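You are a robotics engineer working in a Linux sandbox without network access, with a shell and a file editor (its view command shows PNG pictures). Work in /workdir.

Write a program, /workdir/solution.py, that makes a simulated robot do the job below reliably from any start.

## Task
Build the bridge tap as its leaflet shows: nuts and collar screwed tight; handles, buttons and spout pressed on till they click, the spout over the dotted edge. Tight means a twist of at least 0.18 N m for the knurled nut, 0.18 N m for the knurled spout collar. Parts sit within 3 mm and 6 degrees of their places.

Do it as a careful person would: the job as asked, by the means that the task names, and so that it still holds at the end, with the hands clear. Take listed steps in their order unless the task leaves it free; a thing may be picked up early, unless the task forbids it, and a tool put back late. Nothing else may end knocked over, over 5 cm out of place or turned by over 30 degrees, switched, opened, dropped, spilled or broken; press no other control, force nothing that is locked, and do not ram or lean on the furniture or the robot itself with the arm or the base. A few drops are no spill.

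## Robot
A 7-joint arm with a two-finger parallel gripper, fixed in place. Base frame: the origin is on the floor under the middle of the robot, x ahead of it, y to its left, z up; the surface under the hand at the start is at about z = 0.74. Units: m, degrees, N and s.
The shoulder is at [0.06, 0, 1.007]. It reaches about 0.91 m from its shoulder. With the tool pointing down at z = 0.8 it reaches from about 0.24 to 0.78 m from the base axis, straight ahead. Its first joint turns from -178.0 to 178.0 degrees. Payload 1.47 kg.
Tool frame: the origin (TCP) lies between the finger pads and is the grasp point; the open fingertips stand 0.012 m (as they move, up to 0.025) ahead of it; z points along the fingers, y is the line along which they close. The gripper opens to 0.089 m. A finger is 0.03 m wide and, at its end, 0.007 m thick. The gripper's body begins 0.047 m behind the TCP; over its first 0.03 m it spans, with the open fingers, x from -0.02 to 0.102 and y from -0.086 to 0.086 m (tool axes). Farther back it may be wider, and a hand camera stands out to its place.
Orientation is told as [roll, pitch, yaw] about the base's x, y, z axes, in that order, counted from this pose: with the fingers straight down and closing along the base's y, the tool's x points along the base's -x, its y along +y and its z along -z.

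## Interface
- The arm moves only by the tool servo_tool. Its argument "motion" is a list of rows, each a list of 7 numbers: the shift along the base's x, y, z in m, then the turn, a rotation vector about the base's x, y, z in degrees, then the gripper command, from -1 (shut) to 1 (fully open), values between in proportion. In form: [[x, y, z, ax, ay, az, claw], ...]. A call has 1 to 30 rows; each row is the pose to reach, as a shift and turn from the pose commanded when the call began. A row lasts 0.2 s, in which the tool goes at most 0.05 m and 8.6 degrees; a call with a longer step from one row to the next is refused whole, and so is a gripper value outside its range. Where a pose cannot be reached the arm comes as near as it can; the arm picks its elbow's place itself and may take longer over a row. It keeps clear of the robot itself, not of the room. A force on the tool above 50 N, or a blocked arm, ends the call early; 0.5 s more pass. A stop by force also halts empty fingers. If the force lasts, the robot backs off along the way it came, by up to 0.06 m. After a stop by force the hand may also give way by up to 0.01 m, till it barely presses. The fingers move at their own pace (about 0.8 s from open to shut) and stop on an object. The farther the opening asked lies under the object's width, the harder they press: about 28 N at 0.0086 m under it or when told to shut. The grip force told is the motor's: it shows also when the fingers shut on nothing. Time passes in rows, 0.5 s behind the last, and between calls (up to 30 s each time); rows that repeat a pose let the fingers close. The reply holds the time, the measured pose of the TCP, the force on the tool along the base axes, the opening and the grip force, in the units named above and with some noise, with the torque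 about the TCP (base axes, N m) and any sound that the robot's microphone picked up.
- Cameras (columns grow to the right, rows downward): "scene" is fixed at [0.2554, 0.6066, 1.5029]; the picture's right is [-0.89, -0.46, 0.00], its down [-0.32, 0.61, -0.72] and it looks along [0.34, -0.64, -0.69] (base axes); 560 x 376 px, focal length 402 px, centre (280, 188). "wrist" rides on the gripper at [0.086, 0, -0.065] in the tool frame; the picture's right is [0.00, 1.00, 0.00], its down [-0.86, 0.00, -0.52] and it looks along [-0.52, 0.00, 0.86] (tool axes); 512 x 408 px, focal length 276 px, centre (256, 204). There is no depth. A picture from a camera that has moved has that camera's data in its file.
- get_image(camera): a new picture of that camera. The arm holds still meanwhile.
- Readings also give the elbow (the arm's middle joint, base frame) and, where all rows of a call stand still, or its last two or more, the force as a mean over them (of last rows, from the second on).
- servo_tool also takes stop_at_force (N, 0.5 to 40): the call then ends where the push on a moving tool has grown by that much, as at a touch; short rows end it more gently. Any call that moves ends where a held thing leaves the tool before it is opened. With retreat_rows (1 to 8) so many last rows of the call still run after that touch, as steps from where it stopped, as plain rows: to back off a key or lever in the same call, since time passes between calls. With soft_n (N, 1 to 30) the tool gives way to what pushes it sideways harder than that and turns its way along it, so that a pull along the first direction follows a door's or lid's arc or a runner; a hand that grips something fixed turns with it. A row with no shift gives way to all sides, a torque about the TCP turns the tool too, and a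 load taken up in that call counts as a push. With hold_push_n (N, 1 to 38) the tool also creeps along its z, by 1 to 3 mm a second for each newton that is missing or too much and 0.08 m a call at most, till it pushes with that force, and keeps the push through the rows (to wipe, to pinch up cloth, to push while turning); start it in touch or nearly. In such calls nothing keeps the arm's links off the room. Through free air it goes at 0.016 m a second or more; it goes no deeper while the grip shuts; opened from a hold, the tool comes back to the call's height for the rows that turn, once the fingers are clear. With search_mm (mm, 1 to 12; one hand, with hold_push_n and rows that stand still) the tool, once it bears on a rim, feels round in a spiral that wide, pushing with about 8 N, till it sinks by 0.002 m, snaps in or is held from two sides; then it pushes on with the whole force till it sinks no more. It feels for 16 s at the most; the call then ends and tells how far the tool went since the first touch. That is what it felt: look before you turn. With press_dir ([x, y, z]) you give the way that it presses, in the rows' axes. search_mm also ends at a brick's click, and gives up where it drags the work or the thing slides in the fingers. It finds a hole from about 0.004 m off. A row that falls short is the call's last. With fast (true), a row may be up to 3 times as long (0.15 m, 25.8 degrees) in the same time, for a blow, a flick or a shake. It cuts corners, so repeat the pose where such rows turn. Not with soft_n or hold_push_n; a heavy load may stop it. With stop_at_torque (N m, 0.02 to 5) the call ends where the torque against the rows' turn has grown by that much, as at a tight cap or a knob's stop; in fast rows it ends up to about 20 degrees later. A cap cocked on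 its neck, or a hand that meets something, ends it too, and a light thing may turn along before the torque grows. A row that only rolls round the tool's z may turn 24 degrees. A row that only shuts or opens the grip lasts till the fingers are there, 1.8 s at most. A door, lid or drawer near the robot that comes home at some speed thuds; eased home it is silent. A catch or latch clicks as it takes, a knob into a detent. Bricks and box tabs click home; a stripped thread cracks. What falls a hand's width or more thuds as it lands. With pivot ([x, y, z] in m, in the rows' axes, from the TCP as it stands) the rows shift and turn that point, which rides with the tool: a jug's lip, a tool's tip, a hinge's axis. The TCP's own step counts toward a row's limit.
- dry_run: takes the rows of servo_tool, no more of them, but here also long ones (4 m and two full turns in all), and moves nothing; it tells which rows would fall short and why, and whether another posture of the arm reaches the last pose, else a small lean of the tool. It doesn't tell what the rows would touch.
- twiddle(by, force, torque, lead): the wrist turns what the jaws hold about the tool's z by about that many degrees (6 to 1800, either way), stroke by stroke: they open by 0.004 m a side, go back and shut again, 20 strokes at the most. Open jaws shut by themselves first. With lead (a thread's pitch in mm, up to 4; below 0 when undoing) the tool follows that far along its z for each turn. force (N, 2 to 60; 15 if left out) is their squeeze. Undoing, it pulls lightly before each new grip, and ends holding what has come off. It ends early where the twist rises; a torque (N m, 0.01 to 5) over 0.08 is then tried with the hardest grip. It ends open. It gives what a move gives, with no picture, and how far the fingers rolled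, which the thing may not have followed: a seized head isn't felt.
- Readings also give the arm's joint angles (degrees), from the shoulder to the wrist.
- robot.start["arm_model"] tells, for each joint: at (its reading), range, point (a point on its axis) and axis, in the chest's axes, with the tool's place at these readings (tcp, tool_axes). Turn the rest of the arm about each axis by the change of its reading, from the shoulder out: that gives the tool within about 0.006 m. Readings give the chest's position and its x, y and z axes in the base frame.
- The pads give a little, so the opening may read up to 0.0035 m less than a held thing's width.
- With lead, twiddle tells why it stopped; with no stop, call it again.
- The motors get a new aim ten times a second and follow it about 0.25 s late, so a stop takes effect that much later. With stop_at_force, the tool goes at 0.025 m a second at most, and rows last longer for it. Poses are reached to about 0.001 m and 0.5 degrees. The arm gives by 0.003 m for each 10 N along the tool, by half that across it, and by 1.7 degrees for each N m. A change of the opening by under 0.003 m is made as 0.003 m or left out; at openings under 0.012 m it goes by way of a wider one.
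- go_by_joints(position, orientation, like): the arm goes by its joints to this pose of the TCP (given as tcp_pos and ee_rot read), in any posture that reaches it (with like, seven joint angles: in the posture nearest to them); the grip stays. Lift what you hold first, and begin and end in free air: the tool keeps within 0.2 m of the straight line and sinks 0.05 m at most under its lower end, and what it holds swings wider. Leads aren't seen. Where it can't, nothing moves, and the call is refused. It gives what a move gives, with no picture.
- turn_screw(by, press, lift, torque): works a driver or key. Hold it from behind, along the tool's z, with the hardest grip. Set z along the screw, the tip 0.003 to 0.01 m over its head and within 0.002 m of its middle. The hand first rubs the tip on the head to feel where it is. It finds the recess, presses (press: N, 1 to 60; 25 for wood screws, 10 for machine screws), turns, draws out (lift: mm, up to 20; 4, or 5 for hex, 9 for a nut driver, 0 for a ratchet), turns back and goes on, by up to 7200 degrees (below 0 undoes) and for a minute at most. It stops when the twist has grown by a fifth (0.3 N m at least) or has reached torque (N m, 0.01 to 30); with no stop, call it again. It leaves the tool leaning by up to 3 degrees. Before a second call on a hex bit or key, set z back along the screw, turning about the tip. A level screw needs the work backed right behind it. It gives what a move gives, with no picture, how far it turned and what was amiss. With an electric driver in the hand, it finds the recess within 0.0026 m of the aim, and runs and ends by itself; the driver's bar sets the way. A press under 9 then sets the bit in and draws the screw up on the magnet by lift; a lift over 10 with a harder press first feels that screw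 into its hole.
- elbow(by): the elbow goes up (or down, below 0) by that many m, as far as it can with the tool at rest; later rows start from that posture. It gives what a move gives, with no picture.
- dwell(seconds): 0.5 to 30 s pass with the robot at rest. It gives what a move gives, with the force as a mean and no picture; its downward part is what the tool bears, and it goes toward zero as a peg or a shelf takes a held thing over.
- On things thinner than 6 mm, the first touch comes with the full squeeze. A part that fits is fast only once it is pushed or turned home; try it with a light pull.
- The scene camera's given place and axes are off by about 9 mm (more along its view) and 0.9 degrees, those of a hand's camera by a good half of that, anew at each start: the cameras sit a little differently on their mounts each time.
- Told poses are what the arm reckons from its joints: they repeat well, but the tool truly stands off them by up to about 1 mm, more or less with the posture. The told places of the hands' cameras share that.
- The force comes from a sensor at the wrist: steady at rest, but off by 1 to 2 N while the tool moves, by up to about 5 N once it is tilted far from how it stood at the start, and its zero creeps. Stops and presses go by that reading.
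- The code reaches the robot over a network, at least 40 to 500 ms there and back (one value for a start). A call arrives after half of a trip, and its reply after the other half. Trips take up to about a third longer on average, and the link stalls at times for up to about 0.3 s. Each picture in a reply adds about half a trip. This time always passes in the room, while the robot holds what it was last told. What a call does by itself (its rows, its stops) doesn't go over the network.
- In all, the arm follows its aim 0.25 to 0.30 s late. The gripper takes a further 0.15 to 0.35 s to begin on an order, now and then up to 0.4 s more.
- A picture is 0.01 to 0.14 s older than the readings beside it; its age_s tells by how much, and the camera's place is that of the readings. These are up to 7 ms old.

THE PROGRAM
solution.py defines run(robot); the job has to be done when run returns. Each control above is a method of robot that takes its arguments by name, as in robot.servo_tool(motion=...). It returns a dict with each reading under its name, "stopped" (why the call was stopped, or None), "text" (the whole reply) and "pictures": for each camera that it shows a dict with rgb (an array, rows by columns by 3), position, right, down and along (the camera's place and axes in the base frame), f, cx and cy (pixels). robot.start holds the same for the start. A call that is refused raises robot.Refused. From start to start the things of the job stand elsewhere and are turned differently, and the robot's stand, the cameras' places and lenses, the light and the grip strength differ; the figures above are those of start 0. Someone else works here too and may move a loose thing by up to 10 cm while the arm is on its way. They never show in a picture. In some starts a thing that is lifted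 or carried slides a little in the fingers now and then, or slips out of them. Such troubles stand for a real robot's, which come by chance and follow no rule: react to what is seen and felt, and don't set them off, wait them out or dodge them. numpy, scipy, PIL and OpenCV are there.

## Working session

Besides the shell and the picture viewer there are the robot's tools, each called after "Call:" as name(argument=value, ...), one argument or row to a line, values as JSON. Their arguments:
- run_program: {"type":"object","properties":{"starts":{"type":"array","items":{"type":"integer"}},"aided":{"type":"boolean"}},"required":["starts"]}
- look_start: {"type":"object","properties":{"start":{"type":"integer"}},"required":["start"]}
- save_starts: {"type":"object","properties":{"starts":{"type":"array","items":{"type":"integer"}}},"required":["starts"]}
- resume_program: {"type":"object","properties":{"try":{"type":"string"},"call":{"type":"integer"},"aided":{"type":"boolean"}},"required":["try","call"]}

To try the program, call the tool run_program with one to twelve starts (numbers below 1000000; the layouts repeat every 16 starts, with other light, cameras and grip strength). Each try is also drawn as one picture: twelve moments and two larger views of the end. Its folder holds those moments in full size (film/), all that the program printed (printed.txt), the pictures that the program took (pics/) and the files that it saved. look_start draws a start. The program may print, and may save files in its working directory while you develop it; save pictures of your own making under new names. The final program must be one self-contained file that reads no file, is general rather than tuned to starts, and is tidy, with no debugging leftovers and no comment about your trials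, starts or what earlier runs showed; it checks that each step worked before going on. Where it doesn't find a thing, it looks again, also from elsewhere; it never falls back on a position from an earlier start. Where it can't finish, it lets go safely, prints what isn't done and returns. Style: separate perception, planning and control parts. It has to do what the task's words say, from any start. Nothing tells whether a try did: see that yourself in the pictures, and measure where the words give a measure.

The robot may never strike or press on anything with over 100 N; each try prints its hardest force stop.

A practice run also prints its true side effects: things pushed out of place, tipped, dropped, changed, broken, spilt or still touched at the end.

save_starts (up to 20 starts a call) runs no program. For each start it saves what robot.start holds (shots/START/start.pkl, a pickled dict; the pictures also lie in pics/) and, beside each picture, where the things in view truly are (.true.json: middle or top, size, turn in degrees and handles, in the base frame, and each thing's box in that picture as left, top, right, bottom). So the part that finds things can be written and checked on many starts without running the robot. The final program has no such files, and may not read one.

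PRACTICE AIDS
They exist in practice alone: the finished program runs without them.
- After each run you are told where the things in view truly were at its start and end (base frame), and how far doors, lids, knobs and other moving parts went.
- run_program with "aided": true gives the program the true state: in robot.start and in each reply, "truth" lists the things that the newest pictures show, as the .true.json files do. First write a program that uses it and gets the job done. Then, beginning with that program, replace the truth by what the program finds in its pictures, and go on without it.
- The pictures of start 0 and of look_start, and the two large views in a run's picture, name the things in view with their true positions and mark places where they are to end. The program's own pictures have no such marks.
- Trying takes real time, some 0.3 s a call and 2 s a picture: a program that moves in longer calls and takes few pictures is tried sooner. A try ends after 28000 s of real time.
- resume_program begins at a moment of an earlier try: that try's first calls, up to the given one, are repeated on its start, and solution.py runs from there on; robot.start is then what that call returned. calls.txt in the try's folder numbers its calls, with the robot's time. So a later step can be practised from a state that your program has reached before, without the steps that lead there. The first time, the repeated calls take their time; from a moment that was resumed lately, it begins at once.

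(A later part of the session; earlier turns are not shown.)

```bash
cd /workdir; cat src/00_head.py src/10_geometry.py src/20_shapes.py src/22_kit.py
```

```text
"""Builds the bridge tap from its kit of loose parts.

The file has six parts:
  geometry    poses and rotations
  models      the shapes of the kit and of the hand
  perception  finds things by laying their outlines and colours over the wrist camera's pictures
  planning    kinematics, clearance, viewpoints, grasps and paths
  control     free moves, guarded moves, gripping, pressing and screwing
  job         the leaflet's steps, each of them checked

Lengths are in metres and angles in degrees, except where a table says millimetres.
"""
from dataclasses import dataclass, field, replace
from functools import cached_property, lru_cache
from itertools import islice, product

import cv2
import numpy as np
from scipy import ndimage
from scipy.optimize import least_squares
from scipy.sparse.csgraph import dijkstra
from scipy.spatial import ConvexHull
from scipy.spatial.transform import Rotation

MM = 0.001
X, Y, Z = np.eye(3)


class Setback(Exception):
    """A step did not work, and may be tried again after a fresh look."""


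class Unfinished(Exception):
    """The job cannot be carried on."""


# ======================================================================================
# Geometry. A pose is a 4 x 4 matrix; every function here also takes stacks of them.
# ======================================================================================

def norm(vectors):
    return np.linalg.norm(vectors, axis=-1)


def unit(vectors):
    vectors = np.asarray(vectors, float)
    return vectors / np.maximum(norm(vectors), 1e-12)[..., None]


def angle_between(a, b):
    return np.degrees(np.arccos(np.clip((unit(a) * unit(b)).sum(-1), -1, 1)))


def wrapped(angle, period=360):
    return (angle + period / 2) % period - period / 2


def grid(*ranges):
    """All combinations of the given values, one flat array for each range."""
    return [values.ravel() for values in np.meshgrid(*ranges, indexing="ij")]


def shift(x=0.0, y=0.0, z=0.0):
    x, y, z = np.broadcast_arrays(x, y, z)
    poses = np.tile(np.eye(4), x.shape + (1, 1))
    poses[..., :3, 3] = np.stack([x, y, z], -1)
    return poses


def shift_by(vectors):
    return shift(*np.moveaxis(np.asarray(vectors, float), -1, 0))


def turn_by(rotation_vectors):
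    vectors = np.asarray(rotation_vectors, float)
    poses = np.tile(np.eye(4), vectors.shape[:-1] + (1, 1))
    matrices = Rotation.from_rotvec(vectors.reshape(-1, 3), degrees=True).as_matrix()
    poses[..., :3, :3] = matrices.reshape(vectors.shape[:-1] + (3, 3))
    return poses


def turn(axis, angle):
    return turn_by(np.asarray(angle, float)[..., None] * axis)


def turn_onto(a, b):
    """The shortest turn that takes direction a to direction b."""
    return turn_by(unit(np.cross(a, b) + 1e-9 * X) * angle_between(a, b)[..., None])


def position(poses):
    return poses[..., :3, 3]


def axis_of(poses):
    return poses[..., :3, 2]


def tilt_of(poses):
    return angle_between(axis_of(poses), Z)


def lean_of(tools):
    return angle_between(axis_of(tools), -Z)


def yaw_of(poses):
    return np.degrees(np.arctan2(poses[..., 1, 0], poses[..., 0, 0]))


def placed_at(poses, points):
    """The same orientations at other positions."""
    return shift_by(points - position(poses)) @ poses


def inverse(poses):
    return np.linalg.inv(poses)


def apply(poses, points):
    return points @ np.swapaxes(poses[..., :3, :3], -1, -2) + poses[..., None, :3, 3]


def nudged(poses, steps):
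    """Poses shifted by steps[:3] and turned about their own origins by steps[3:], in base axes."""
    steps = np.asarray(steps, float)
    return placed_at(turn_by(steps[..., 3:]) @ poses, position(poses) + steps[..., :3])


def step_between(start, end):
    """The steps for which nudged(start, steps) is end."""
    turns = end[..., :3, :3] @ np.swapaxes(start[..., :3, :3], -1, -2)
    vectors = Rotation.from_matrix(turns.reshape(-1, 3, 3)).as_rotvec(degrees=True)
    return np.concatenate([position(end) - position(start), vectors.reshape(turns.shape[:-1])], -1)


def sphere_directions(count):
    """Unit vectors spread evenly over the sphere."""
    z = 1 - (2 * np.arange(count) + 1) / count
    around = np.arange(count) * np.pi * (3 - np.sqrt(5))
    return np.stack([np.sqrt(1 - z * z) * np.cos(around), np.sqrt(1 - z * z) * np.sin(around), z], -1)


@dataclass
class Solid:
    """A box or a cylinder about its z, used to keep clear of things and to test lines of sight."""
    pose: np.ndarray
    half: np.ndarray
    is_round: bool = False

    def moved(self, pose):
        return Solid(pose @ self.pose, self.half, self.is_round)

    def distance(self, points):
        """Signed distance of the points from the surface."""
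        x, y, z = np.moveaxis(np.abs((points - position(self.pose)) @ self.pose[:3, :3]), -1, 0)
        if self.is_round:
            excess = [np.hypot(x, y) - self.half[0], z - self.half[2]]
        else:
            excess = [x - self.half[0], y - self.half[1], z - self.half[2]]
        outside = np.sqrt(sum(np.maximum(e, 0) ** 2 for e in excess))
        return outside + np.minimum(np.maximum.reduce(excess), 0)

    def skin(self, spacing):
        """Points on the surface, no farther apart than spacing."""
        x, y, z = [np.linspace(-h, h, int(np.ceil(2 * h / spacing)) + 1) for h in self.half]
        if self.is_round:
            around, z = grid(np.linspace(0, 2 * np.pi, max(12, 3 * len(x)), endpoint=False), z)
            points = np.stack([self.half[0] * np.cos(around), self.half[0] * np.sin(around), z], -1)
        else:
            points = np.stack(grid(x, y, z), -1)
            points = points[(np.abs(points) > self.half - 1e-6).any(1)]
        return apply(self.pose, points)

    def corners(self):
        """Points whose convex hull is the solid, or nearly so."""
        rim = turn(Z, np.arange(0, 360, 30))[:, :2, 0] if self.is_round else product((-1, 1), repeat=2)
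        return apply(self.pose, np.array([(x, y, z) for x, y in rim for z in (-1, 1)]) * self.half)


def box(xs, ys, zs):
    """A box from its bounds in millimetres."""
    bounds = np.sort(np.array([xs, ys, zs], float)) * MM
    return Solid(shift_by(bounds.mean(1)), np.diff(bounds)[:, 0] / 2)


def cylinder(radius, zs, x=0, y=0):
    """An upright cylinder from its measures in millimetres."""
    return Solid(shift(x * MM, y * MM, np.mean(zs) * MM), np.array([radius, radius, np.ptp(zs) / 2]) * MM, True)


def moved(solids, pose):
    return [solid.moved(pose) for solid in solids]


def distance_to(solids, points, horizon=0.05):
    """Signed distance of each point from the nearest solid, up to the horizon."""
    distances = np.full(points.shape[:-1], horizon)
    flat = points.reshape(-1, 3)
    low, high = flat.min(0) - horizon, flat.max(0) + horizon
    for solid in solids:
        extent = np.abs(solid.pose[:3, :3]) @ solid.half
        if (position(solid.pose) + extent > low).all() and (position(solid.pose) - extent < high).all():
            distances = np.minimum(distances, solid.distance(points))
    return distances


# ======================================================================================
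# Models
# ======================================================================================

# Surface finishes. HIDDEN shows nothing of use; chrome counts as MIRRORED_WOOD where it mirrors the ground.
HIDDEN, CHROME, MIRRORED_WOOD, BRASS, RED, BLUE, WHITE, BLACK = range(8)


@dataclass
class Outline:
    """What a shape shows toward one direction: points along its edges, and points on its faces."""
    points: np.ndarray
    tangents: np.ndarray
    length: np.ndarray
    face_points: np.ndarray
    finishes: np.ndarray
    reflections: np.ndarray
    area: np.ndarray


@dataclass
class Shape:
    """A surface as closely spaced points. Points on a crease carry its tangent."""
    points: np.ndarray
    normals: np.ndarray
    creases: np.ndarray
    finishes: np.ndarray
    spacing: float

    DIRECTIONS = sphere_directions(260)

    def __add__(self, other):
        return Shape(*(np.concatenate([getattr(self, name), getattr(other, name)])
                       for name in ("points", "normals", "creases", "finishes")), max(self.spacing, other.spacing))

    def moved(self, pose):
        rotation = pose[:3, :3].T
        return Shape(apply(pose, self.points), self.normals @ rotation, self.creases @ rotation,
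                     self.finishes, self.spacing)

    def outline(self, direction, edge_count=None, face_count=40):
        """The visible creases, limbs and faces, seen from far away in that direction."""
        flat = self.points @ turn_onto(Z, direction)[:3, :3]
        cells = self._cells(flat, 1.5 * self.spacing)
        nearest = np.full(cells.max() + 1, -1.0)
        np.maximum.at(nearest, cells, flat[:, 2])
        visible = flat[:, 2] > nearest[cells] - 5.5 * self.spacing
        facing = self.normals @ direction
        is_crease = self.creases.any(1)
        edges = np.flatnonzero(visible & (self.finishes != HIDDEN) & np.where(is_crease, facing > -0.05, np.abs(facing) < 0.06))
        edges = edges[np.argsort(np.where(is_crease, 0, np.abs(facing))[edges], kind="stable")]
        cell_size = 2 * self.spacing
        edges = np.sort(edges[np.unique(self._cells(flat[edges], cell_size), return_index=True)[1]])
        faces = np.flatnonzero(visible & ~is_crease & (facing > 0.2))
        faces = faces[np.unique(cells[faces], return_index=True)[1]]
        length, area = 0.8 * len(edges) * cell_size, len(faces) * (1.5 * self.spacing) ** 2
        edges, faces = self._thinned(edges, edge_count or len(edges)), self._thinned(faces, face_count)
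        tangents = np.where(is_crease[edges, None], self.creases[edges], np.cross(self.normals[edges], direction))
        reflections = 2 * facing[faces, None] * self.normals[faces] - direction
        return Outline(self.points[edges], unit(tangents), length,
                       self.points[faces], self.finishes[faces], reflections, area)

    @cached_property
    def outlines(self):
        """The outlines toward all of DIRECTIONS, stacked."""
        each = [vars(self.outline(direction, 72)).values() for direction in self.DIRECTIONS]
        return Outline(*map(np.array, zip(*each)))

    @cached_property
    def middle(self):
        return (self.points.min(0) + self.points.max(0)) / 2

    @cached_property
    def hull(self):
        """The outermost points: those on which the shape can rest."""
        return self.points[np.unique(np.argmax(sphere_directions(48) @ self.points.T, 1))]

    @staticmethod
    def _cells(flat, size):
        index = ((flat[:, :2] - flat[:, :2].min(0)) / size).astype(int)
        return index[:, 0] * (index[:, 1].max() + 1) + index[:, 1]

    @staticmethod
    def _thinned(indices, count):
        return indices[((np.arange(count) + 0.5) * len(indices) / count).astype(int)]


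def lathe(*runs, spacing=0.6):
    """A shape turned about z. Each run is a finish and (radius, height) corners in millimetres.

    The profile goes outward along the underside and inward along the top. Sharp corners become creases.
    """
    rings = []
    for finish, *corners in runs:
        corners = np.array(corners, float)
        ways = unit(np.diff(corners, axis=0))
        normals = np.stack([ways[:, 1], -ways[:, 0]], -1)
        sharp = np.r_[True, (ways[:-1] * ways[1:]).sum(1) < 0.85, True]
        for i, normal in enumerate(normals):
            ends = [normal if sharp[i + k] else unit(normal + normals[i + 2 * k - 1]) for k in (0, 1)]
            count = int(np.ceil(norm(corners[i + 1] - corners[i]) / spacing))
            for share in (np.arange(count) + 0.5) / count:
                rings.append((*(corners[i] + share * (corners[i + 1] - corners[i])),
                              *unit(ends[0] + share * (ends[1] - ends[0])), False, finish))
            rings += [(*corners[i + k], *normal, True, finish) for k in (0, 1) if sharp[i + k] and corners[i + k, 0]]
    counts = [max(60, int(2 * np.pi * ring[0] / spacing)) for ring in rings]
    radius, height, outward, upward, is_crease, finishes = np.repeat(np.array(rings), counts, axis=0).T[..., None]
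    around = np.concatenate([np.arange(count) * 2 * np.pi / count for count in counts])
    radial = np.stack([np.cos(around), np.sin(around), 0 * around], -1)
    return Shape((radius * radial + height * Z) * MM, outward * radial + upward * Z, is_crease * np.cross(Z, radial),
                 finishes[:, 0].astype(int), spacing * MM)


def arch(bend_radius, radius, finish, spacing=0.9):
    """Half a ring of tube that rises from the origin and comes down on the x axis, in millimetres."""
    along, around = grid(np.arange(0, np.pi, spacing / (bend_radius + radius)), np.arange(0, 2 * np.pi, spacing / radius))
    spoke = np.stack([-np.cos(along), 0 * along, np.sin(along)], -1)
    normals = spoke * np.cos(around)[:, None] + Y * np.sin(around)[:, None]
    return Shape((bend_radius * (X + spoke) + radius * normals) * MM, normals, 0 * normals,
                 np.full(len(normals), finish), spacing * MM)


def plate(half_x, half_y, finish, spacing):
    """A level rectangle about the origin, in millimetres."""
    x, y = grid(np.linspace(-1, 1, int(2 * half_x / spacing) + 1), np.linspace(-1, 1, int(2 * half_y / spacing) + 1))
    creases = np.where((np.abs(x) == 1)[:, None], Y, (np.abs(y) == 1)[:, None] * X)
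    return Shape(np.stack([x * half_x, y * half_y, 0 * x], -1) * MM, np.tile(Z, (len(x), 1)), creases,
                 np.full(len(x), finish), spacing * MM)


@dataclass
class Band:
    """Where a part may be gripped: a stretch along its z, in millimetres."""
    radius: float
    low: float
    high: float
    spins: tuple = tuple(range(0, 360, 15))      # the turns about z at which the pads may close along y
    offset: float = 0.0                          # of the pads' touch along x

    @property
    def width(self):
        return 2 * self.radius * MM


@dataclass(eq=False)
class Kind:
    """A kind of loose part. Its frame has the origin at its foot and z along its axis, as it is mounted."""
    name: str
    shape: Shape
    solids: list
    bands: list                  # the first is the one by which it is mounted
    period: int = 0              # the turn about its axis after which it looks the same; 0 if it is round
    reversible: bool = False     # the same either way up

    @cached_property
    def skin(self):
        """A few hundred points that outline it."""
        return np.concatenate([self.shape.hull, self.shape.points[::len(self.shape.points) // 240]])


def ring(finish, outer, inner, height):
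    return lathe((finish, (inner, 0), (outer, 0), (outer, height), (inner, height)), (HIDDEN, (inner, height), (inner, 0)))


def cartridge(name, colour):
    shape = lathe((colour, (0, 0.3), (11.9, 0.3), (11.9, 21.8), (6.6, 21.8)),
                  (BRASS, (6.6, 21.8), (6.6, 29.7), (3.9, 29.7), (3.9, 53.5), (0, 53.5)))
    return Kind(name, shape, [cylinder(12, (0, 22)), cylinder(6.5, (22, 54))], [Band(4, 31, 54), Band(12, 0, 22)])


def button(name, colour):
    shape = lathe((WHITE, (0, 0), (6, 0), (6, 5)),
                  (colour, (6, 5), (10.5, 5), (10.5, 12.5), (7.5, 14.4), (4, 15.6), (0, 16)))
    return Kind(name, shape, [cylinder(10.5, (0, 16))], [Band(10.5, 5, 12.5)])


def cross_handle():
    shape = lathe((CHROME, (4.5, 0), (11.1, 0), (11.1, 27.9), (6.6, 27.9)), (HIDDEN, (6.6, 27.9), (6.3, 22), (0, 22)),
                  (HIDDEN, (0, 18), (4.5, 18), (4.5, 0)))
    arm = lathe((CHROME, (4, 10.5), (3.4, 21.3), (5.5, 21.3), (5.5, 23.6), (4.7, 25.2), (3.2, 26.3), (1.6, 26.8), (0, 27)))
    solids = [cylinder(11, (0, 28))]
    for angle in (0, 90, 180, 270):
        pose = turn(Z, angle) @ shift(z=18 * MM) @ turn(Y, 90)
        shape += arm.moved(pose)
        solids.append(cylinder(5.5, (10, 27)).moved(pose))
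    square, diagonal = (0, 90, 180, 270), (45, 135, 225, 315)
    return Kind("cross handle", shape, solids,
                [Band(11.1, 22, 28, square), Band(27, 16, 20, square), Band(21.1, 16, 20, diagonal, 14.5)], period=90)


def swan_neck():
    """The spout; its outlet lies along x."""
    shape = (lathe((HIDDEN, (0, 0), (8, 0), (8, 40)), (CHROME, (8, 40), (12, 40), (12, 48), (10, 48), (10, 152)), spacing=0.9)
             + arch(55, 10, CHROME).moved(shift(z=152 * MM))
             + lathe((CHROME, (0, 122), (10, 122), (10, 152)), spacing=0.9).moved(shift(110 * MM)))
    bends = [cylinder(10, (-12, 12)).moved(shift(55 * MM, 0, 152 * MM) @ turn(Y, angle) @ shift(-55 * MM))
             for angle in range(10, 180, 20)]
    return Kind("spout", shape, [cylinder(11, (0, 152)), cylinder(11, (122, 152), x=110)] + bends,
                [Band(10, 55, 165)], period=360)


SEAT = Kind("valve seat", ring(WHITE, 12, 4.4, 10), [cylinder(12, (0, 10))], [Band(12, 0, 10)], reversible=True)
BUSH = Kind("spout bush", lathe((BLACK, (8.4, 0.3), (11, 0.3), (11, 11.7), (8.4, 11.7), (8.4, 0.3))), [cylinder(11, (0, 12))], [Band(11, 0, 12)], reversible=True)
NUT = Kind("knurled nut", lathe((BRASS, (15.3, 0), (18.2, 0), (18.2, 13), (7.2, 13)),
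                                (HIDDEN, (7.2, 13), (7.2, 10), (15.3, 10), (15.3, 0))),
           [cylinder(18.5, (0, 13))], [Band(18.3, 0, 13)])
SHROUD = Kind("valve shroud",
              lathe((CHROME, (20, 0), (22, 0), (22, 13), (21.7, 16.5), (20.5, 20), (18.2, 23), (15, 25.2), (11, 26.5), (7.3, 27)),
                    (HIDDEN, (7.3, 27), (7.3, 25), (13, 24), (18, 20), (20, 13), (20, 0))),
              [cylinder(22, (0, 27))], [Band(22, 0, 15)])
COLLAR = Kind("spout collar", lathe((CHROME, (14.5, 0), (17.8, 0), (17.8, 20.9), (9.8, 20.9), (8.7, 19.4)),
                                    (HIDDEN, (8.7, 19.4), (8.7, 14), (14.5, 14), (14.5, 0))),
              [cylinder(18, (0, 21))], [Band(17.8, 0, 21)])
RED_CARTRIDGE, BLUE_CARTRIDGE = cartridge("red cartridge", RED), cartridge("blue cartridge", BLUE)
RED_BUTTON, BLUE_BUTTON = button("red button", RED), button("blue button", BLUE)
HANDLE, SPOUT = cross_handle(), swan_neck()
SMALL_KINDS = [SEAT, RED_CARTRIDGE, BLUE_CARTRIDGE, NUT, SHROUD, HANDLE, RED_BUTTON, BLUE_BUTTON, BUSH, COLLAR]

# The tap body's frame: the origin is on the board under its middle, the dotted edge lies toward -x
# and the red dot toward +y.
NOMINAL_BOARD_HEIGHT = 0.752
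RED_SIDE, MIDDLE, BLUE_SIDE = 90, 0, -90
DOTS = {RED: np.array([-42, RED_SIDE, 50]) * MM, BLUE: np.array([-42, BLUE_SIDE, 50]) * MM}
BODY_SOLIDS = ([box((-54, 54), (-129, 129), (0, 49.5)), box((-10, 10), (-90, 90), (66, 92)),
                cylinder(17.5, (66, 109.5)), cylinder(13, (109, 122))]
               + [cylinder(radius, zs, y=y) for y in (RED_SIDE, BLUE_SIDE)
                  for radius, zs in ((21.5, (50, 99.5)), (14.5, (99, 111)))])


def body_edges():
    """Points and tangents along the body's plainest edges: socket rims and shoulders, dots and slab."""
    circles = [(0, MIDDLE, 123.1, 13.6), (0, MIDDLE, 123.1, 11.15), (0, MIDDLE, 110, 18.1)]
    for y in (RED_SIDE, BLUE_SIDE):
        circles += [(0, y, 112.1, 15.2), (0, y, 112.1, 13.05), (0, y, 100, 22.15), (-42, y, 50, 8.05)]
    radial = turn(Z, np.arange(0, 360, 9))[:, :3, 0]
    slab = plate(54.2, 129.6, HIDDEN, 6).moved(shift(z=50 * MM))
    rim = slab.creases.any(1)
    return (np.concatenate([(np.array(circle[:3]) + circle[3] * radial) * MM for circle in circles] + [slab.points[rim]]),
            np.concatenate([np.cross(Z, radial)] * len(circles) + [slab.creases[rim]]))


BODY_EDGES = body_edges()


# The board's frame lies like the body's. The spout's stand is part of the board.
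BOARD_THICKNESS = 0.012
BOARD_TOP = plate(125, 370, HIDDEN, 12)
STAND_SOLIDS = [box((68, 108), (-230, -190), (0, 35)), box((73, 103), (-335, -305), (0, 125))]
SPOUT_ON_STAND = shift(0.088, -0.21, 0.003) @ turn(Z, -90)

# The leaflet's frame is on the table under the middle of its lower edge, with x toward its back.
LEAFLET_SHEET = plate(148.5, 210, WHITE, 8)
LEAFLET_LEAN = shift(z=0.005) @ turn(Y, -60.3) @ shift(0.1485)
LEAFLET_SOLIDS = [box((-152, 150), (-216, 216), (-12, 1)).moved(LEAFLET_LEAN),
                  box((70, 198), (-216, 216), (0, 120)), box((120, 180), (-216, 216), (0, 215))]
```

```bash
cd /workdir; cat src/25_hand.py src/30_view.py src/34_body.py src/36_search.py
```

```text
DOWN = turn(Y, 180)          # the tool's orientation at roll, pitch and yaw zero
CAMERA_PLACE = np.array([0.086, 0, -0.065])      # roughly, in the tool frame
FULL_OPENING = 0.0889
PAD_HALF_WIDTH = 0.015
PAD_LENGTH = 0.036


def tip_reach(opening):
    """How far the fingertips stand ahead of the TCP; the fingers swing on a 55 mm linkage."""
    return np.sqrt(0.055 ** 2 - (opening / 2 - 0.009) ** 2) - 0.0299


def finger_solids(opening):
    """Fingers and their linkage in the tool frame."""
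    y, tip = opening / 2 / MM, tip_reach(opening) / MM
    solids = []
    for side in (1, -1):
        for half_width, ys, zs in ((15, (y, y + 6.5), (tip - 17, tip)),
                                   (15, (y, y + 12), (tip - 40, tip - 17)),
                                   (18, (y + 3, y + 20), (tip - 56, tip - 38)),
                                   (18, (y + 5, y + 34), (tip - 68, tip - 50)),
                                   (18, (12, y + 42), (-75, tip - 64))):
            solids.append(box((-half_width, half_width), side * np.array(ys), zs))
    return solids


PALM_SOLIDS = [box((-22, 22), (-50, 50), (-85, -47)), box((-37, 37), (-52, 52), (-160, -85)),
               box((-62, -22), (-20, 20), (-125, -68)), box((58, 110), (-23, 23), (-112, -47)),
               box((37, 85), (-22, 22), (-132, -108)), cylinder(46, (-250, -160))]


@lru_cache(maxsize=None)
def _hand_points(opening_mm):
    fingers = [solid.skin(0.008 if i % 5 < 2 else 0.018)
               for i, solid in enumerate(finger_solids(opening_mm * MM))]
    return np.concatenate(fingers + [solid.skin(0.02) for solid in PALM_SOLIDS])


def hand_points(opening):
    """Points on the skin of the hand in the tool frame."""
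    return _hand_points(round(opening / MM))


def fingertip_edges(opening):
    """Points and tangents along the fingertips' outline as the wrist camera sees it, in the tool frame."""
    ends = np.array([[(15, 2.2, -1.6), (15, 5.2, -1.6)], [(15, 7.45, -3), (15, 7.45, -14)],
                     [(11, 0, -1.45), (-11, 0, -1.45)], [(-15, 0.4, -5), (-15, 0.4, -20)]]) * MM
    ends = ends + [0, opening / 2, tip_reach(opening)]
    ends = np.concatenate([ends, ends * [1, -1, 1]])
    return (np.linspace(ends[:, 0], ends[:, 1], 6).reshape(-1, 3), np.tile(unit(ends[:, 1] - ends[:, 0]), (6, 1)))

# ======================================================================================
# Perception
# ======================================================================================

class Camera:
    """The wrist camera's mounting error: its true pose is the told one times `correction`."""

    def __init__(self):
        self.correction = np.eye(4)


class View:
    """A wrist picture with the tool pose and opening at which it was taken."""

    def __init__(self, picture, camera, tool, opening):
        self.rgb = np.asarray(picture["rgb"], np.float32) / 255
        self.told = shift_by(picture["position"])
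        self.told[:3, :3] = Rotation.from_matrix(
            np.transpose([picture["right"], picture["down"], picture["along"]])).as_matrix()
        self.focal = picture["f"]
        self.centre = np.array([picture["cx"], picture["cy"]]) - 0.5
        self.camera, self.tool, self.opening = camera, tool, opening

    @property
    def pose(self):
        return self.told @ self.camera.correction

    def pixels(self, local):
        """Pixel positions of points given in the camera's frame."""
        return self.centre + self.focal * local[..., :2] / np.maximum(local[..., 2:], 0.01)

    def project(self, points):
        pose = self.pose
        return self.pixels((points - position(pose)) @ pose[:3, :3])

    def on_level(self, pixels, height):
        """Where the rays through the pixels meet a level plane."""
        pose = self.pose
        rays = np.concatenate([(pixels - self.centre) / self.focal, np.ones_like(pixels[..., :1])], -1) @ pose[:3, :3].T
        return position(pose) + rays * ((height - pose[2, 3]) / np.minimum(rays[..., 2:], -0.05))

    def shows(self, points, solids=()):
        """Which points are in the picture, and hidden neither by the fingers nor by the solids."""
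        pixels = self.project(points)
        shown = ((pixels > 3) & (pixels < np.array(self.rgb.shape[1::-1]) - 4)).all(-1)
        offsets = position(self.pose) - points
        rays = points[..., None, :] + offsets[..., None, :] * np.linspace(0.16, 0.97, 50)[:, None] ** 2
        fingers = [solid.moved(self.tool) for solid in finger_solids(self.opening)]
        return shown & (distance_to(fingers + list(solids), rays, 0.005).min(-1) > 0.001)

    @cached_property
    def smooth(self):
        return blurred(self.rgb, 0.7)

    @cached_property
    def free(self):
        """1 where the picture is not covered by the fingers, else 0."""
        return self.uncovered([solid.moved(self.tool) for solid in finger_solids(self.opening)])

    def uncovered(self, solids):
        """1 where the picture shows none of the solids, else 0."""
        mask = np.ones(self.rgb.shape[:2], np.uint8)
        for solid in solids:
            corners = self.project(solid.corners())
            cv2.fillConvexPoly(mask, cv2.convexHull(corners.round().astype(np.int32)), 0)
        return cv2.erode(mask, np.ones((7, 7), np.uint8)).astype(np.float32)

    @cached_property
    def tones(self):
        """Redness and blueness, both counted from the colour of the wood, and brightness; all logarithmic."""
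        logs = np.log(blurred(self.rgb, 1.0) + 0.03)
        hues = logs[..., ::2] - logs[..., 1:2]
        wood = np.array([0.14, -0.19])
        for reach in (0.14, 0.07):
            near = hues[::4, ::4][norm(hues[::4, ::4] - wood) < reach]
            wood = np.median(near, 0) if len(near) > 500 else wood
        return hues[..., 0] - wood[0], hues[..., 1] - wood[1], logs.mean(2)

    @cached_property
    def finishes(self):
        """For each finish, how much each pixel speaks for it (up to 1) or against it (down to -1)."""
        redness, blueness, brightness = self.tones
        red, blue = ramp(redness + 0.4 * blueness, 0.12, 0.32), ramp(blueness - redness, 0.45, 0.7)
        brass = ramp(-blueness, 0.13, 0.3) * (1 - red)
        coloured = np.maximum.reduce([red, blue, brass])
        grey = ramp(blueness - redness, 0.07, 0.19) * (1 - coloured)
        white, black = ramp(brightness, -1.2, -0.7), ramp(-brightness, 1.15, 1.55) * (1 - coloured)
        votes = {HIDDEN: 0 * grey, RED: 2 * red - 1, BLUE: 2 * blue - 1, BRASS: 2 * brass - 1,
                 CHROME: 1.6 * grey - 0.6 - 0.4 * coloured, MIRRORED_WOOD: 0.1 - 0.5 * grey - 0.6 * coloured,
                 WHITE: grey * (0.7 + 1.3 * white) - 1,
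                 BLACK: black * (1 + grey) - 1 + 0.4 * grey * (1 - black)}
        return np.stack([votes[finish] * self.free for finish in sorted(votes)]).astype(np.float32)

    @cached_property
    def foreign(self):
        """From 0 where a pixel looks like the ground around it to 1 where it stands out."""
        window = int(0.045 * self.focal / (self.pose[2, 3] - NOMINAL_BOARD_HEIGHT)) * 2 + 1
        levels = np.clip(np.dstack(self.tones) * [200, 200, 70] + [128, 128, 230], 0, 255).astype(np.uint8)
        redness, blueness, brightness = np.moveaxis((levels - cv2.medianBlur(levels, window).astype(np.float32)) / [200, 200, 70], -1, 0)
        hue = ramp(np.hypot(redness, blueness), 0.06, 0.16)
        return np.maximum(hue, ramp(-brightness, 0.45, 0.9)).astype(np.float32) * self.free

    @cached_property
    def edges(self):
        """Edges as vectors at twice their angle, about 1 long on a clear edge, for each of BLURS."""
        redness, blueness, _ = self.tones
        channels = np.dstack([np.log(self.smooth.mean(2) + 0.1), 0.9 * redness, 0.9 * blueness]).astype(np.float32)
        dx, dy = (cv2.Sobel(channels, -1, *order, scale=1 / 8) for order in ((1, 0), (0, 1)))
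        energy = (dx * dx + dy * dy).sum(2)
        scale = self.free / (0.55 * energy + 0.9 * blurred(energy, 2) + 0.03 ** 2)
        sharp = np.dstack([(dx * dx - dy * dy).sum(2) * scale, 2 * (dx * dy).sum(2) * scale])
        return [blurred(sharp, blur) * np.hypot(1, blur / 1.6) for blur in BLURS]


BLURS = np.array([0.4, 1.2, 2.2, 3.6])      # pixels


def blurred(image, sigma):
    return cv2.GaussianBlur(image, (0, 0), sigma)


def ramp(values, low, high):
    return np.clip((values - low) / (high - low), 0, 1)


def sample(image, pixels):
    """Values of the image at the pixel positions; zero outside it."""
    flat = np.ascontiguousarray(pixels, np.float32).reshape(-1, pixels.shape[-2], 2)
    values = cv2.remap(image, flat, None, cv2.INTER_LINEAR)
    return values.reshape(pixels.shape[:-1] + image.shape[2:])


@dataclass
class EdgeMatch:
    """Model edge points, and for each the nearby line in a picture on which it should lie."""
    view: View
    points: np.ndarray
    targets: np.ndarray
    normals: np.ndarray
    weights: np.ndarray
    anchor: np.ndarray = None      # the model's pose, if that is known and not to be fitted

    def misses(self, pose):
        pixels = self.view.project(apply(pose if self.anchor is None else self.anchor, self.points))
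        return ((pixels - self.targets) * self.normals).sum(1)


def match_edges(view, points, tangents, pose, reach, solids=None):
    """Searches across each edge of a model, up to `reach` pixels, for the strongest step in colour."""
    if solids is not None:
        shown = view.shows(apply(pose, points), solids)
        points, tangents = points[shown], tangents[shown]
    if not len(points):
        return EdgeMatch(view, points, *np.zeros((2, 0, 2)), np.zeros(0))
    pixels = view.project(apply(pose, points))
    along = unit(view.project(apply(pose, points + MM * tangents)) - pixels)
    normals = along[:, ::-1] * [1, -1]
    offsets = np.arange(-reach - 1, reach + 1.1, 0.5)
    lines = pixels[:, None] + normals[:, None] * offsets[:, None]
    profile = sum(sample(view.smooth, lines + side * along[:, None]) for side in (-1.2, 0, 1.2)) / 3
    steps = norm(profile[:, 2:] - profile[:, :-2]) / (profile[:, 1:-1].mean(2) + 0.25)
    before, middle, after = steps[:, :-2], steps[:, 1:-1], steps[:, 2:]
    merit = np.where((middle >= before) & (middle > after), np.sqrt(middle), 0) * np.exp(-(offsets[2:-2] / reach) ** 2)
    best = np.arange(len(points)), merit.argmax(1)
    bend = np.minimum(before[best] - 2 * middle[best] + after[best], -1e-6)
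    found = offsets[2:-2][best[1]] + np.clip(0.25 * (before[best] - after[best]) / bend, -0.25, 0.25)
    weights = (merit[best] > 0) * middle[best] ** 2 / (middle[best] ** 2 + 0.08 ** 2)
    return EdgeMatch(view, points, pixels + normals * found[:, None], normals, weights)


def fit_edges(match_all, pose_of, spreads, reaches):
    """Finds parameters, near zero by their spreads, at which a model's edges lie on those of the pictures.

    pose_of(parameters) gives the model's pose; match_all(pose, reach) gives its EdgeMatch in each picture.
    Returns the parameters and the share of the visible edges that was found in place.
    """
    spreads = np.asarray(spreads, float)
    scaled = np.zeros(len(spreads))
    for reach in reaches:
        matches = match_all(pose_of(scaled * spreads), reach)
        weights = np.concatenate([match.weights for match in matches])

        def misses(values):
            pose = pose_of(values * spreads)
            return np.concatenate([match.misses(pose) for match in matches])

        base = left = misses(scaled)
        slopes = np.stack([(misses(scaled + 0.01 * step) - base) / 0.01 for step in np.eye(len(scaled))], -1)
        for _ in range(6):
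            trust = weights / (1 + (left / (0.3 * reach + 0.1)) ** 2) ** 2
            change = -np.linalg.solve(slopes.T @ (slopes * trust[:, None]) + 2 * np.eye(len(scaled)),
                                      slopes.T @ (trust * base) + 2 * scaled)
            left = base + slopes @ change
        scaled = scaled + change
    return scaled * spreads, np.sum(weights * (np.abs(left) < 0.8)) / max(len(left), 1)


def colour_spots(view, colour):
    """Centres and areas, in pixels, of the red or the blue spots in a picture."""
    red, green, blue = np.moveaxis(view.smooth + 0.04, -1, 0)
    mask = (red > 1.55 * green) & (green < 1.25 * blue) if colour == RED else (blue > 1.4 * red) & (blue > 1.15 * green)
    _, _, stats, centres = cv2.connectedComponentsWithStats(mask.astype(np.uint8))
    areas = stats[1:, cv2.CC_STAT_AREA]
    return centres[1:][areas > 12], areas[areas > 12]


def body_matches(views, pose, reach, solids=()):
    solids = [solid.moved(pose) for solid in BODY_SOLIDS] + list(solids)
    return [match_edges(view, *BODY_EDGES, pose, reach, solids) for view in views]


def fit_body(views, pose, reaches, spreads, solids=()):
    """The body's pose, shifted and turned about z to suit the pictures, and the share of its edges found."""
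    def pose_of(values):
        return nudged(pose, [*values[:3], 0, 0, values[3]])

    values, share = fit_edges(lambda trial, reach: body_matches(views, trial, reach, solids), pose_of, spreads, reaches)
    return pose_of(values), share


def find_body(views, height):
    """Looks for a red and a blue dot the right distance apart with the body's edges around them."""
    spots = {colour: [] for colour in DOTS}
    for colour, view in product(DOTS, views):
        for spot in view.on_level(colour_spots(view, colour)[0], height + DOTS[colour][2]):
            if all(norm(spot - known) > 0.008 for known, _ in spots[colour]):
                spots[colour].append((spot, view))
    best, best_share = None, 0.3
    for (red, red_view), (blue, blue_view) in product(spots[RED], spots[BLUE]):
        span = red - blue
        if abs(norm(span) - norm(DOTS[RED] - DOTS[BLUE])) < 0.022:
            pose = (shift_by((red + blue) / 2) @ turn(Z, np.degrees(np.arctan2(-span[0], span[1])))
                    @ shift_by(-(DOTS[RED] + DOTS[BLUE]) / 2))
            share = np.mean([fit_body([view], pose, (6, 4, 2, 1.5), (0.008, 0.008, 0.008, 3))[1]
                             for view in {red_view, blue_view}])
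            if share > best_share:
                best, best_share = pose, share
    return best


def calibrate(camera, views, body):
    """Fits the camera's mounting together with the body's pose; returns that pose and the share of edges found.

    The dots give a first fit and the body's edges the fine one. Pictures from an upright tool can't
    tell the camera's place along the tool, so the fingertips are used for that.
    """
    spreads = np.array([0.005] * 3 + [0.6] * 3 + [0.01] * 3 + [2])
    along_tool = (inverse(views[0].told) @ views[0].tool)[:3, 2]

    def pose_of(values):
        camera.correction = nudged(np.eye(4), values[:6])
        return nudged(body, [*values[6:9], 0, 0, values[9]])

    spots = [(view, DOTS[colour], colour_spots(view, colour)[0]) for view in views for colour in DOTS]

    def dot_misses(scaled):
        pose = pose_of(scaled * spreads)
        misses = [found - view.project(apply(pose, dot)) for view, dot, found in spots if len(found)]
        return np.concatenate([miss[norm(miss).argmin()] for miss in misses] + [scaled])

    scaled = np.zeros(len(spreads))
    for softness in (10, 3):
        scaled = least_squares(dot_misses, scaled, loss="cauchy", f_scale=softness).x
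    start = scaled * spreads
    start += fit_edges(lambda pose, reach: body_matches(views, pose, reach),
                       lambda values: pose_of(start + values), spreads, (6, 4, 3))[0]

    def finger_matches(reach):
        return [replace(match_edges(view, *fingertip_edges(view.opening), view.tool, reach), anchor=view.tool)
                for view in views]

    def finger_fit(values):
        pose_of(values)
        return sum(np.sum(match.weights * np.exp(-match.misses(None) ** 2 / 2)) for match in finger_matches(2))

    start = max((start + np.r_[offset * along_tool, 0, 0, 0, 0, 0, -offset, 0]
                 for offset in np.arange(-0.02, 0.02, 0.0007)), key=finger_fit)
    values, share = fit_edges(lambda pose, reach: body_matches(views, pose, reach) + finger_matches(reach),
                              lambda values: pose_of(start + values), spreads, (3, 2, 1.5, 1.5))
    return pose_of(start + values), share


def evidence(shape, poses, view, blur):
    """How well the picture bears out the shape at each of the poses, in millimetres of matching edge."""
    local = (inverse(view.pose) @ poses).astype(np.float32)
    middles = apply(local, shape.middle[None])[:, 0]
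    toward_camera = -(middles[:, None] @ local[:, :3, :3])[:, 0]
    table, index = shape.outlines, (toward_camera @ shape.DIRECTIONS.T).argmax(1)
    points = apply(local, table.points[index])
    tangents = table.tangents[index] @ np.swapaxes(local[:, :3, :3], 1, 2)
    du, dv = (tangents[..., i] - tangents[..., 2] * points[..., i] / points[..., 2] for i in (0, 1))
    level = np.abs(BLURS - blur * view.focal / np.median(middles[:, 2])).argmin()
    found = sample(view.edges[level], view.pixels(points))
    edges = ((found[..., 0] * (dv * dv - du * du) - 2 * found[..., 1] * du * dv) / (du * du + dv * dv + 1e-6)).mean(1)
    height, width = view.free.shape
    u, v = np.moveaxis(view.pixels(apply(local, table.face_points[index])).round().astype(int), -1, 0)
    inside = (u >= 0) & (u < width) & (v >= 0) & (v < height)
    finishes = table.finishes[index]
    mirrors_ground = (table.reflections[index] @ poses[:, 2, :3, None])[..., 0] < 0
    finishes = np.where((finishes == CHROME) & mirrors_ground, MIRRORED_WOOD, finishes)
    faces = (view.finishes[finishes, v.clip(0, height - 1), u.clip(0, width - 1)] * inside).mean(1)
    return (edges - 0.15) * table.length[index] / MM + 0.1 * faces * table.area[index] / MM ** 2


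def gap_under(kind, poses, ground):
    """How far the kind floats over the ground at each pose; negative where it would sink in."""
    return distance_to(ground, apply(poses, kind.shape.hull), 0.03).min(1)


def resting(kind, poses, ground):
    """The poses set down on each level of the ground, as far as the kind can lie there."""
    lowest = apply(poses, kind.shape.hull)[..., 2].min(1)
    poses = np.concatenate([shift(z=solid.pose[2, 3] + solid.half[2] - lowest) @ poses for solid in ground
                            if solid.distance(position(poses) * [1, 1, 0] + solid.pose[2, 3] * Z).min() < 0.02])
    return poses[np.abs(gap_under(kind, poses, ground)) < 0.004]


def climb(merit, poses, pivot, stages, freedom=np.ones(6)):
    """Improves the best of the poses by random trials about a pivot in their own frame; returns the very best.

    merit(poses, blur) scores poses. Each stage gives the blur, how many poses go on, and the trials' spread.
    """
    random = np.random.default_rng(0)
    for blur, count, shift_spread, turn_spread in stages:
        poses = poses[np.argsort(-merit(poses, blur))[:count]]
        for _ in range(2):
            steps = random.normal(size=(len(poses), max(14, 96 // count), 6)) * freedom
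            steps *= [shift_spread] * 3 + [turn_spread] * 3
            steps[:, 0] = 0
            trials = nudged(poses[:, None] @ shift_by(pivot), steps) @ shift_by(-pivot)
            scores = merit(trials.reshape(-1, 4, 4), blur).reshape(len(poses), -1)
            poses = trials[np.arange(len(poses)), scores.argmax(1)]
    best = scores.max(1).argmax()
    return poses[best], scores[best].max()


STAGES = [(0.002, 14, 0.0015, 8), (0.0012, 6, 0.001, 5), (0.0006, 3, 0.0005, 3), (0.0003, 1, 0.0003, 2)]


def recognise(kind, views, spot, ground, reach=0.008):
    """The pose near the spot in which the kind best explains the pictures, and the evidence for it."""
    axes = sphere_directions(70)
    axes = np.concatenate([[Z, -Z], axes])
    if kind.reversible:
        axes = axes[axes[:, 2] > 0]
    spins = turn(Z, np.arange(0, kind.period, 22.5) if kind.period else [0])
    attitudes = (turn_onto(Z, axes)[:, None] @ spins).reshape(-1, 4, 4)
    x, y = grid(*[np.arange(-reach, reach + MM, 0.004)] * 2)
    places = shift(x + spot[0], y + spot[1], spot[2])[np.hypot(x, y) < reach + MM]
    seeds = resting(kind, (places[:, None] @ attitudes).reshape(-1, 4, 4) @ shift_by(-kind.shape.middle), ground)

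    def merit(poses, blur):
        unrest = np.maximum(np.abs(gap_under(kind, poses, ground)) - 0.0015, 0) / MM
        return np.mean([evidence(kind.shape, poses, view, blur) for view in views], 0) - 4 * unrest

    return climb(merit, seeds, kind.shape.middle, STAGES)


def part_matches(kind, views, pose, reach, solids=()):
    matches = []
    for view in views:
        outline = kind.shape.outline(unit(apply(inverse(pose), position(view.pose)[None])[0] - kind.shape.middle))
        matches.append(match_edges(view, outline.points, outline.tangents, pose, reach, solids))
    return matches


def fit_part(kind, views, pose, spreads, reaches=(2, 1.5, 1.5), solids=()):
    """The pose refined on the pictures' edges, free by the spreads, and the share of the kind's edges found."""
    middle = shift_by(kind.shape.middle)

    def pose_of(values):
        return nudged(pose @ middle, values) @ inverse(middle)

    values, share = fit_edges(lambda trial, reach: part_matches(kind, views, trial, reach, solids),
                              pose_of, spreads, reaches)
    return pose_of(values), share



def locate_held(kind, expected, view):
    """The pose, in the tool frame, of a part that may have slid or swung between the pads; and the evidence."""
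    middle = kind.shape.middle
    centre = expected @ shift_by(middle)

    def merit(poses, blur):
        change = np.abs(step_between(centre, poses @ shift_by(middle)))
        return evidence(kind.shape, view.tool @ poses, view, blur) - change @ [2 / MM, 0, 1 / MM, 0, 0.7, 0]

    x, z, swing = grid(np.arange(-6, 7, 2) * MM, np.arange(-4, 15, 2) * MM, np.arange(-30, 31, 10))
    seeds = nudged(centre, np.stack([x, 0 * x, z, 0 * x, swing, 0 * x], -1)) @ shift_by(-middle)
    return climb(merit, seeds, middle, STAGES[1:], np.array([1, 0, 1, 0, 1, 0]))
```

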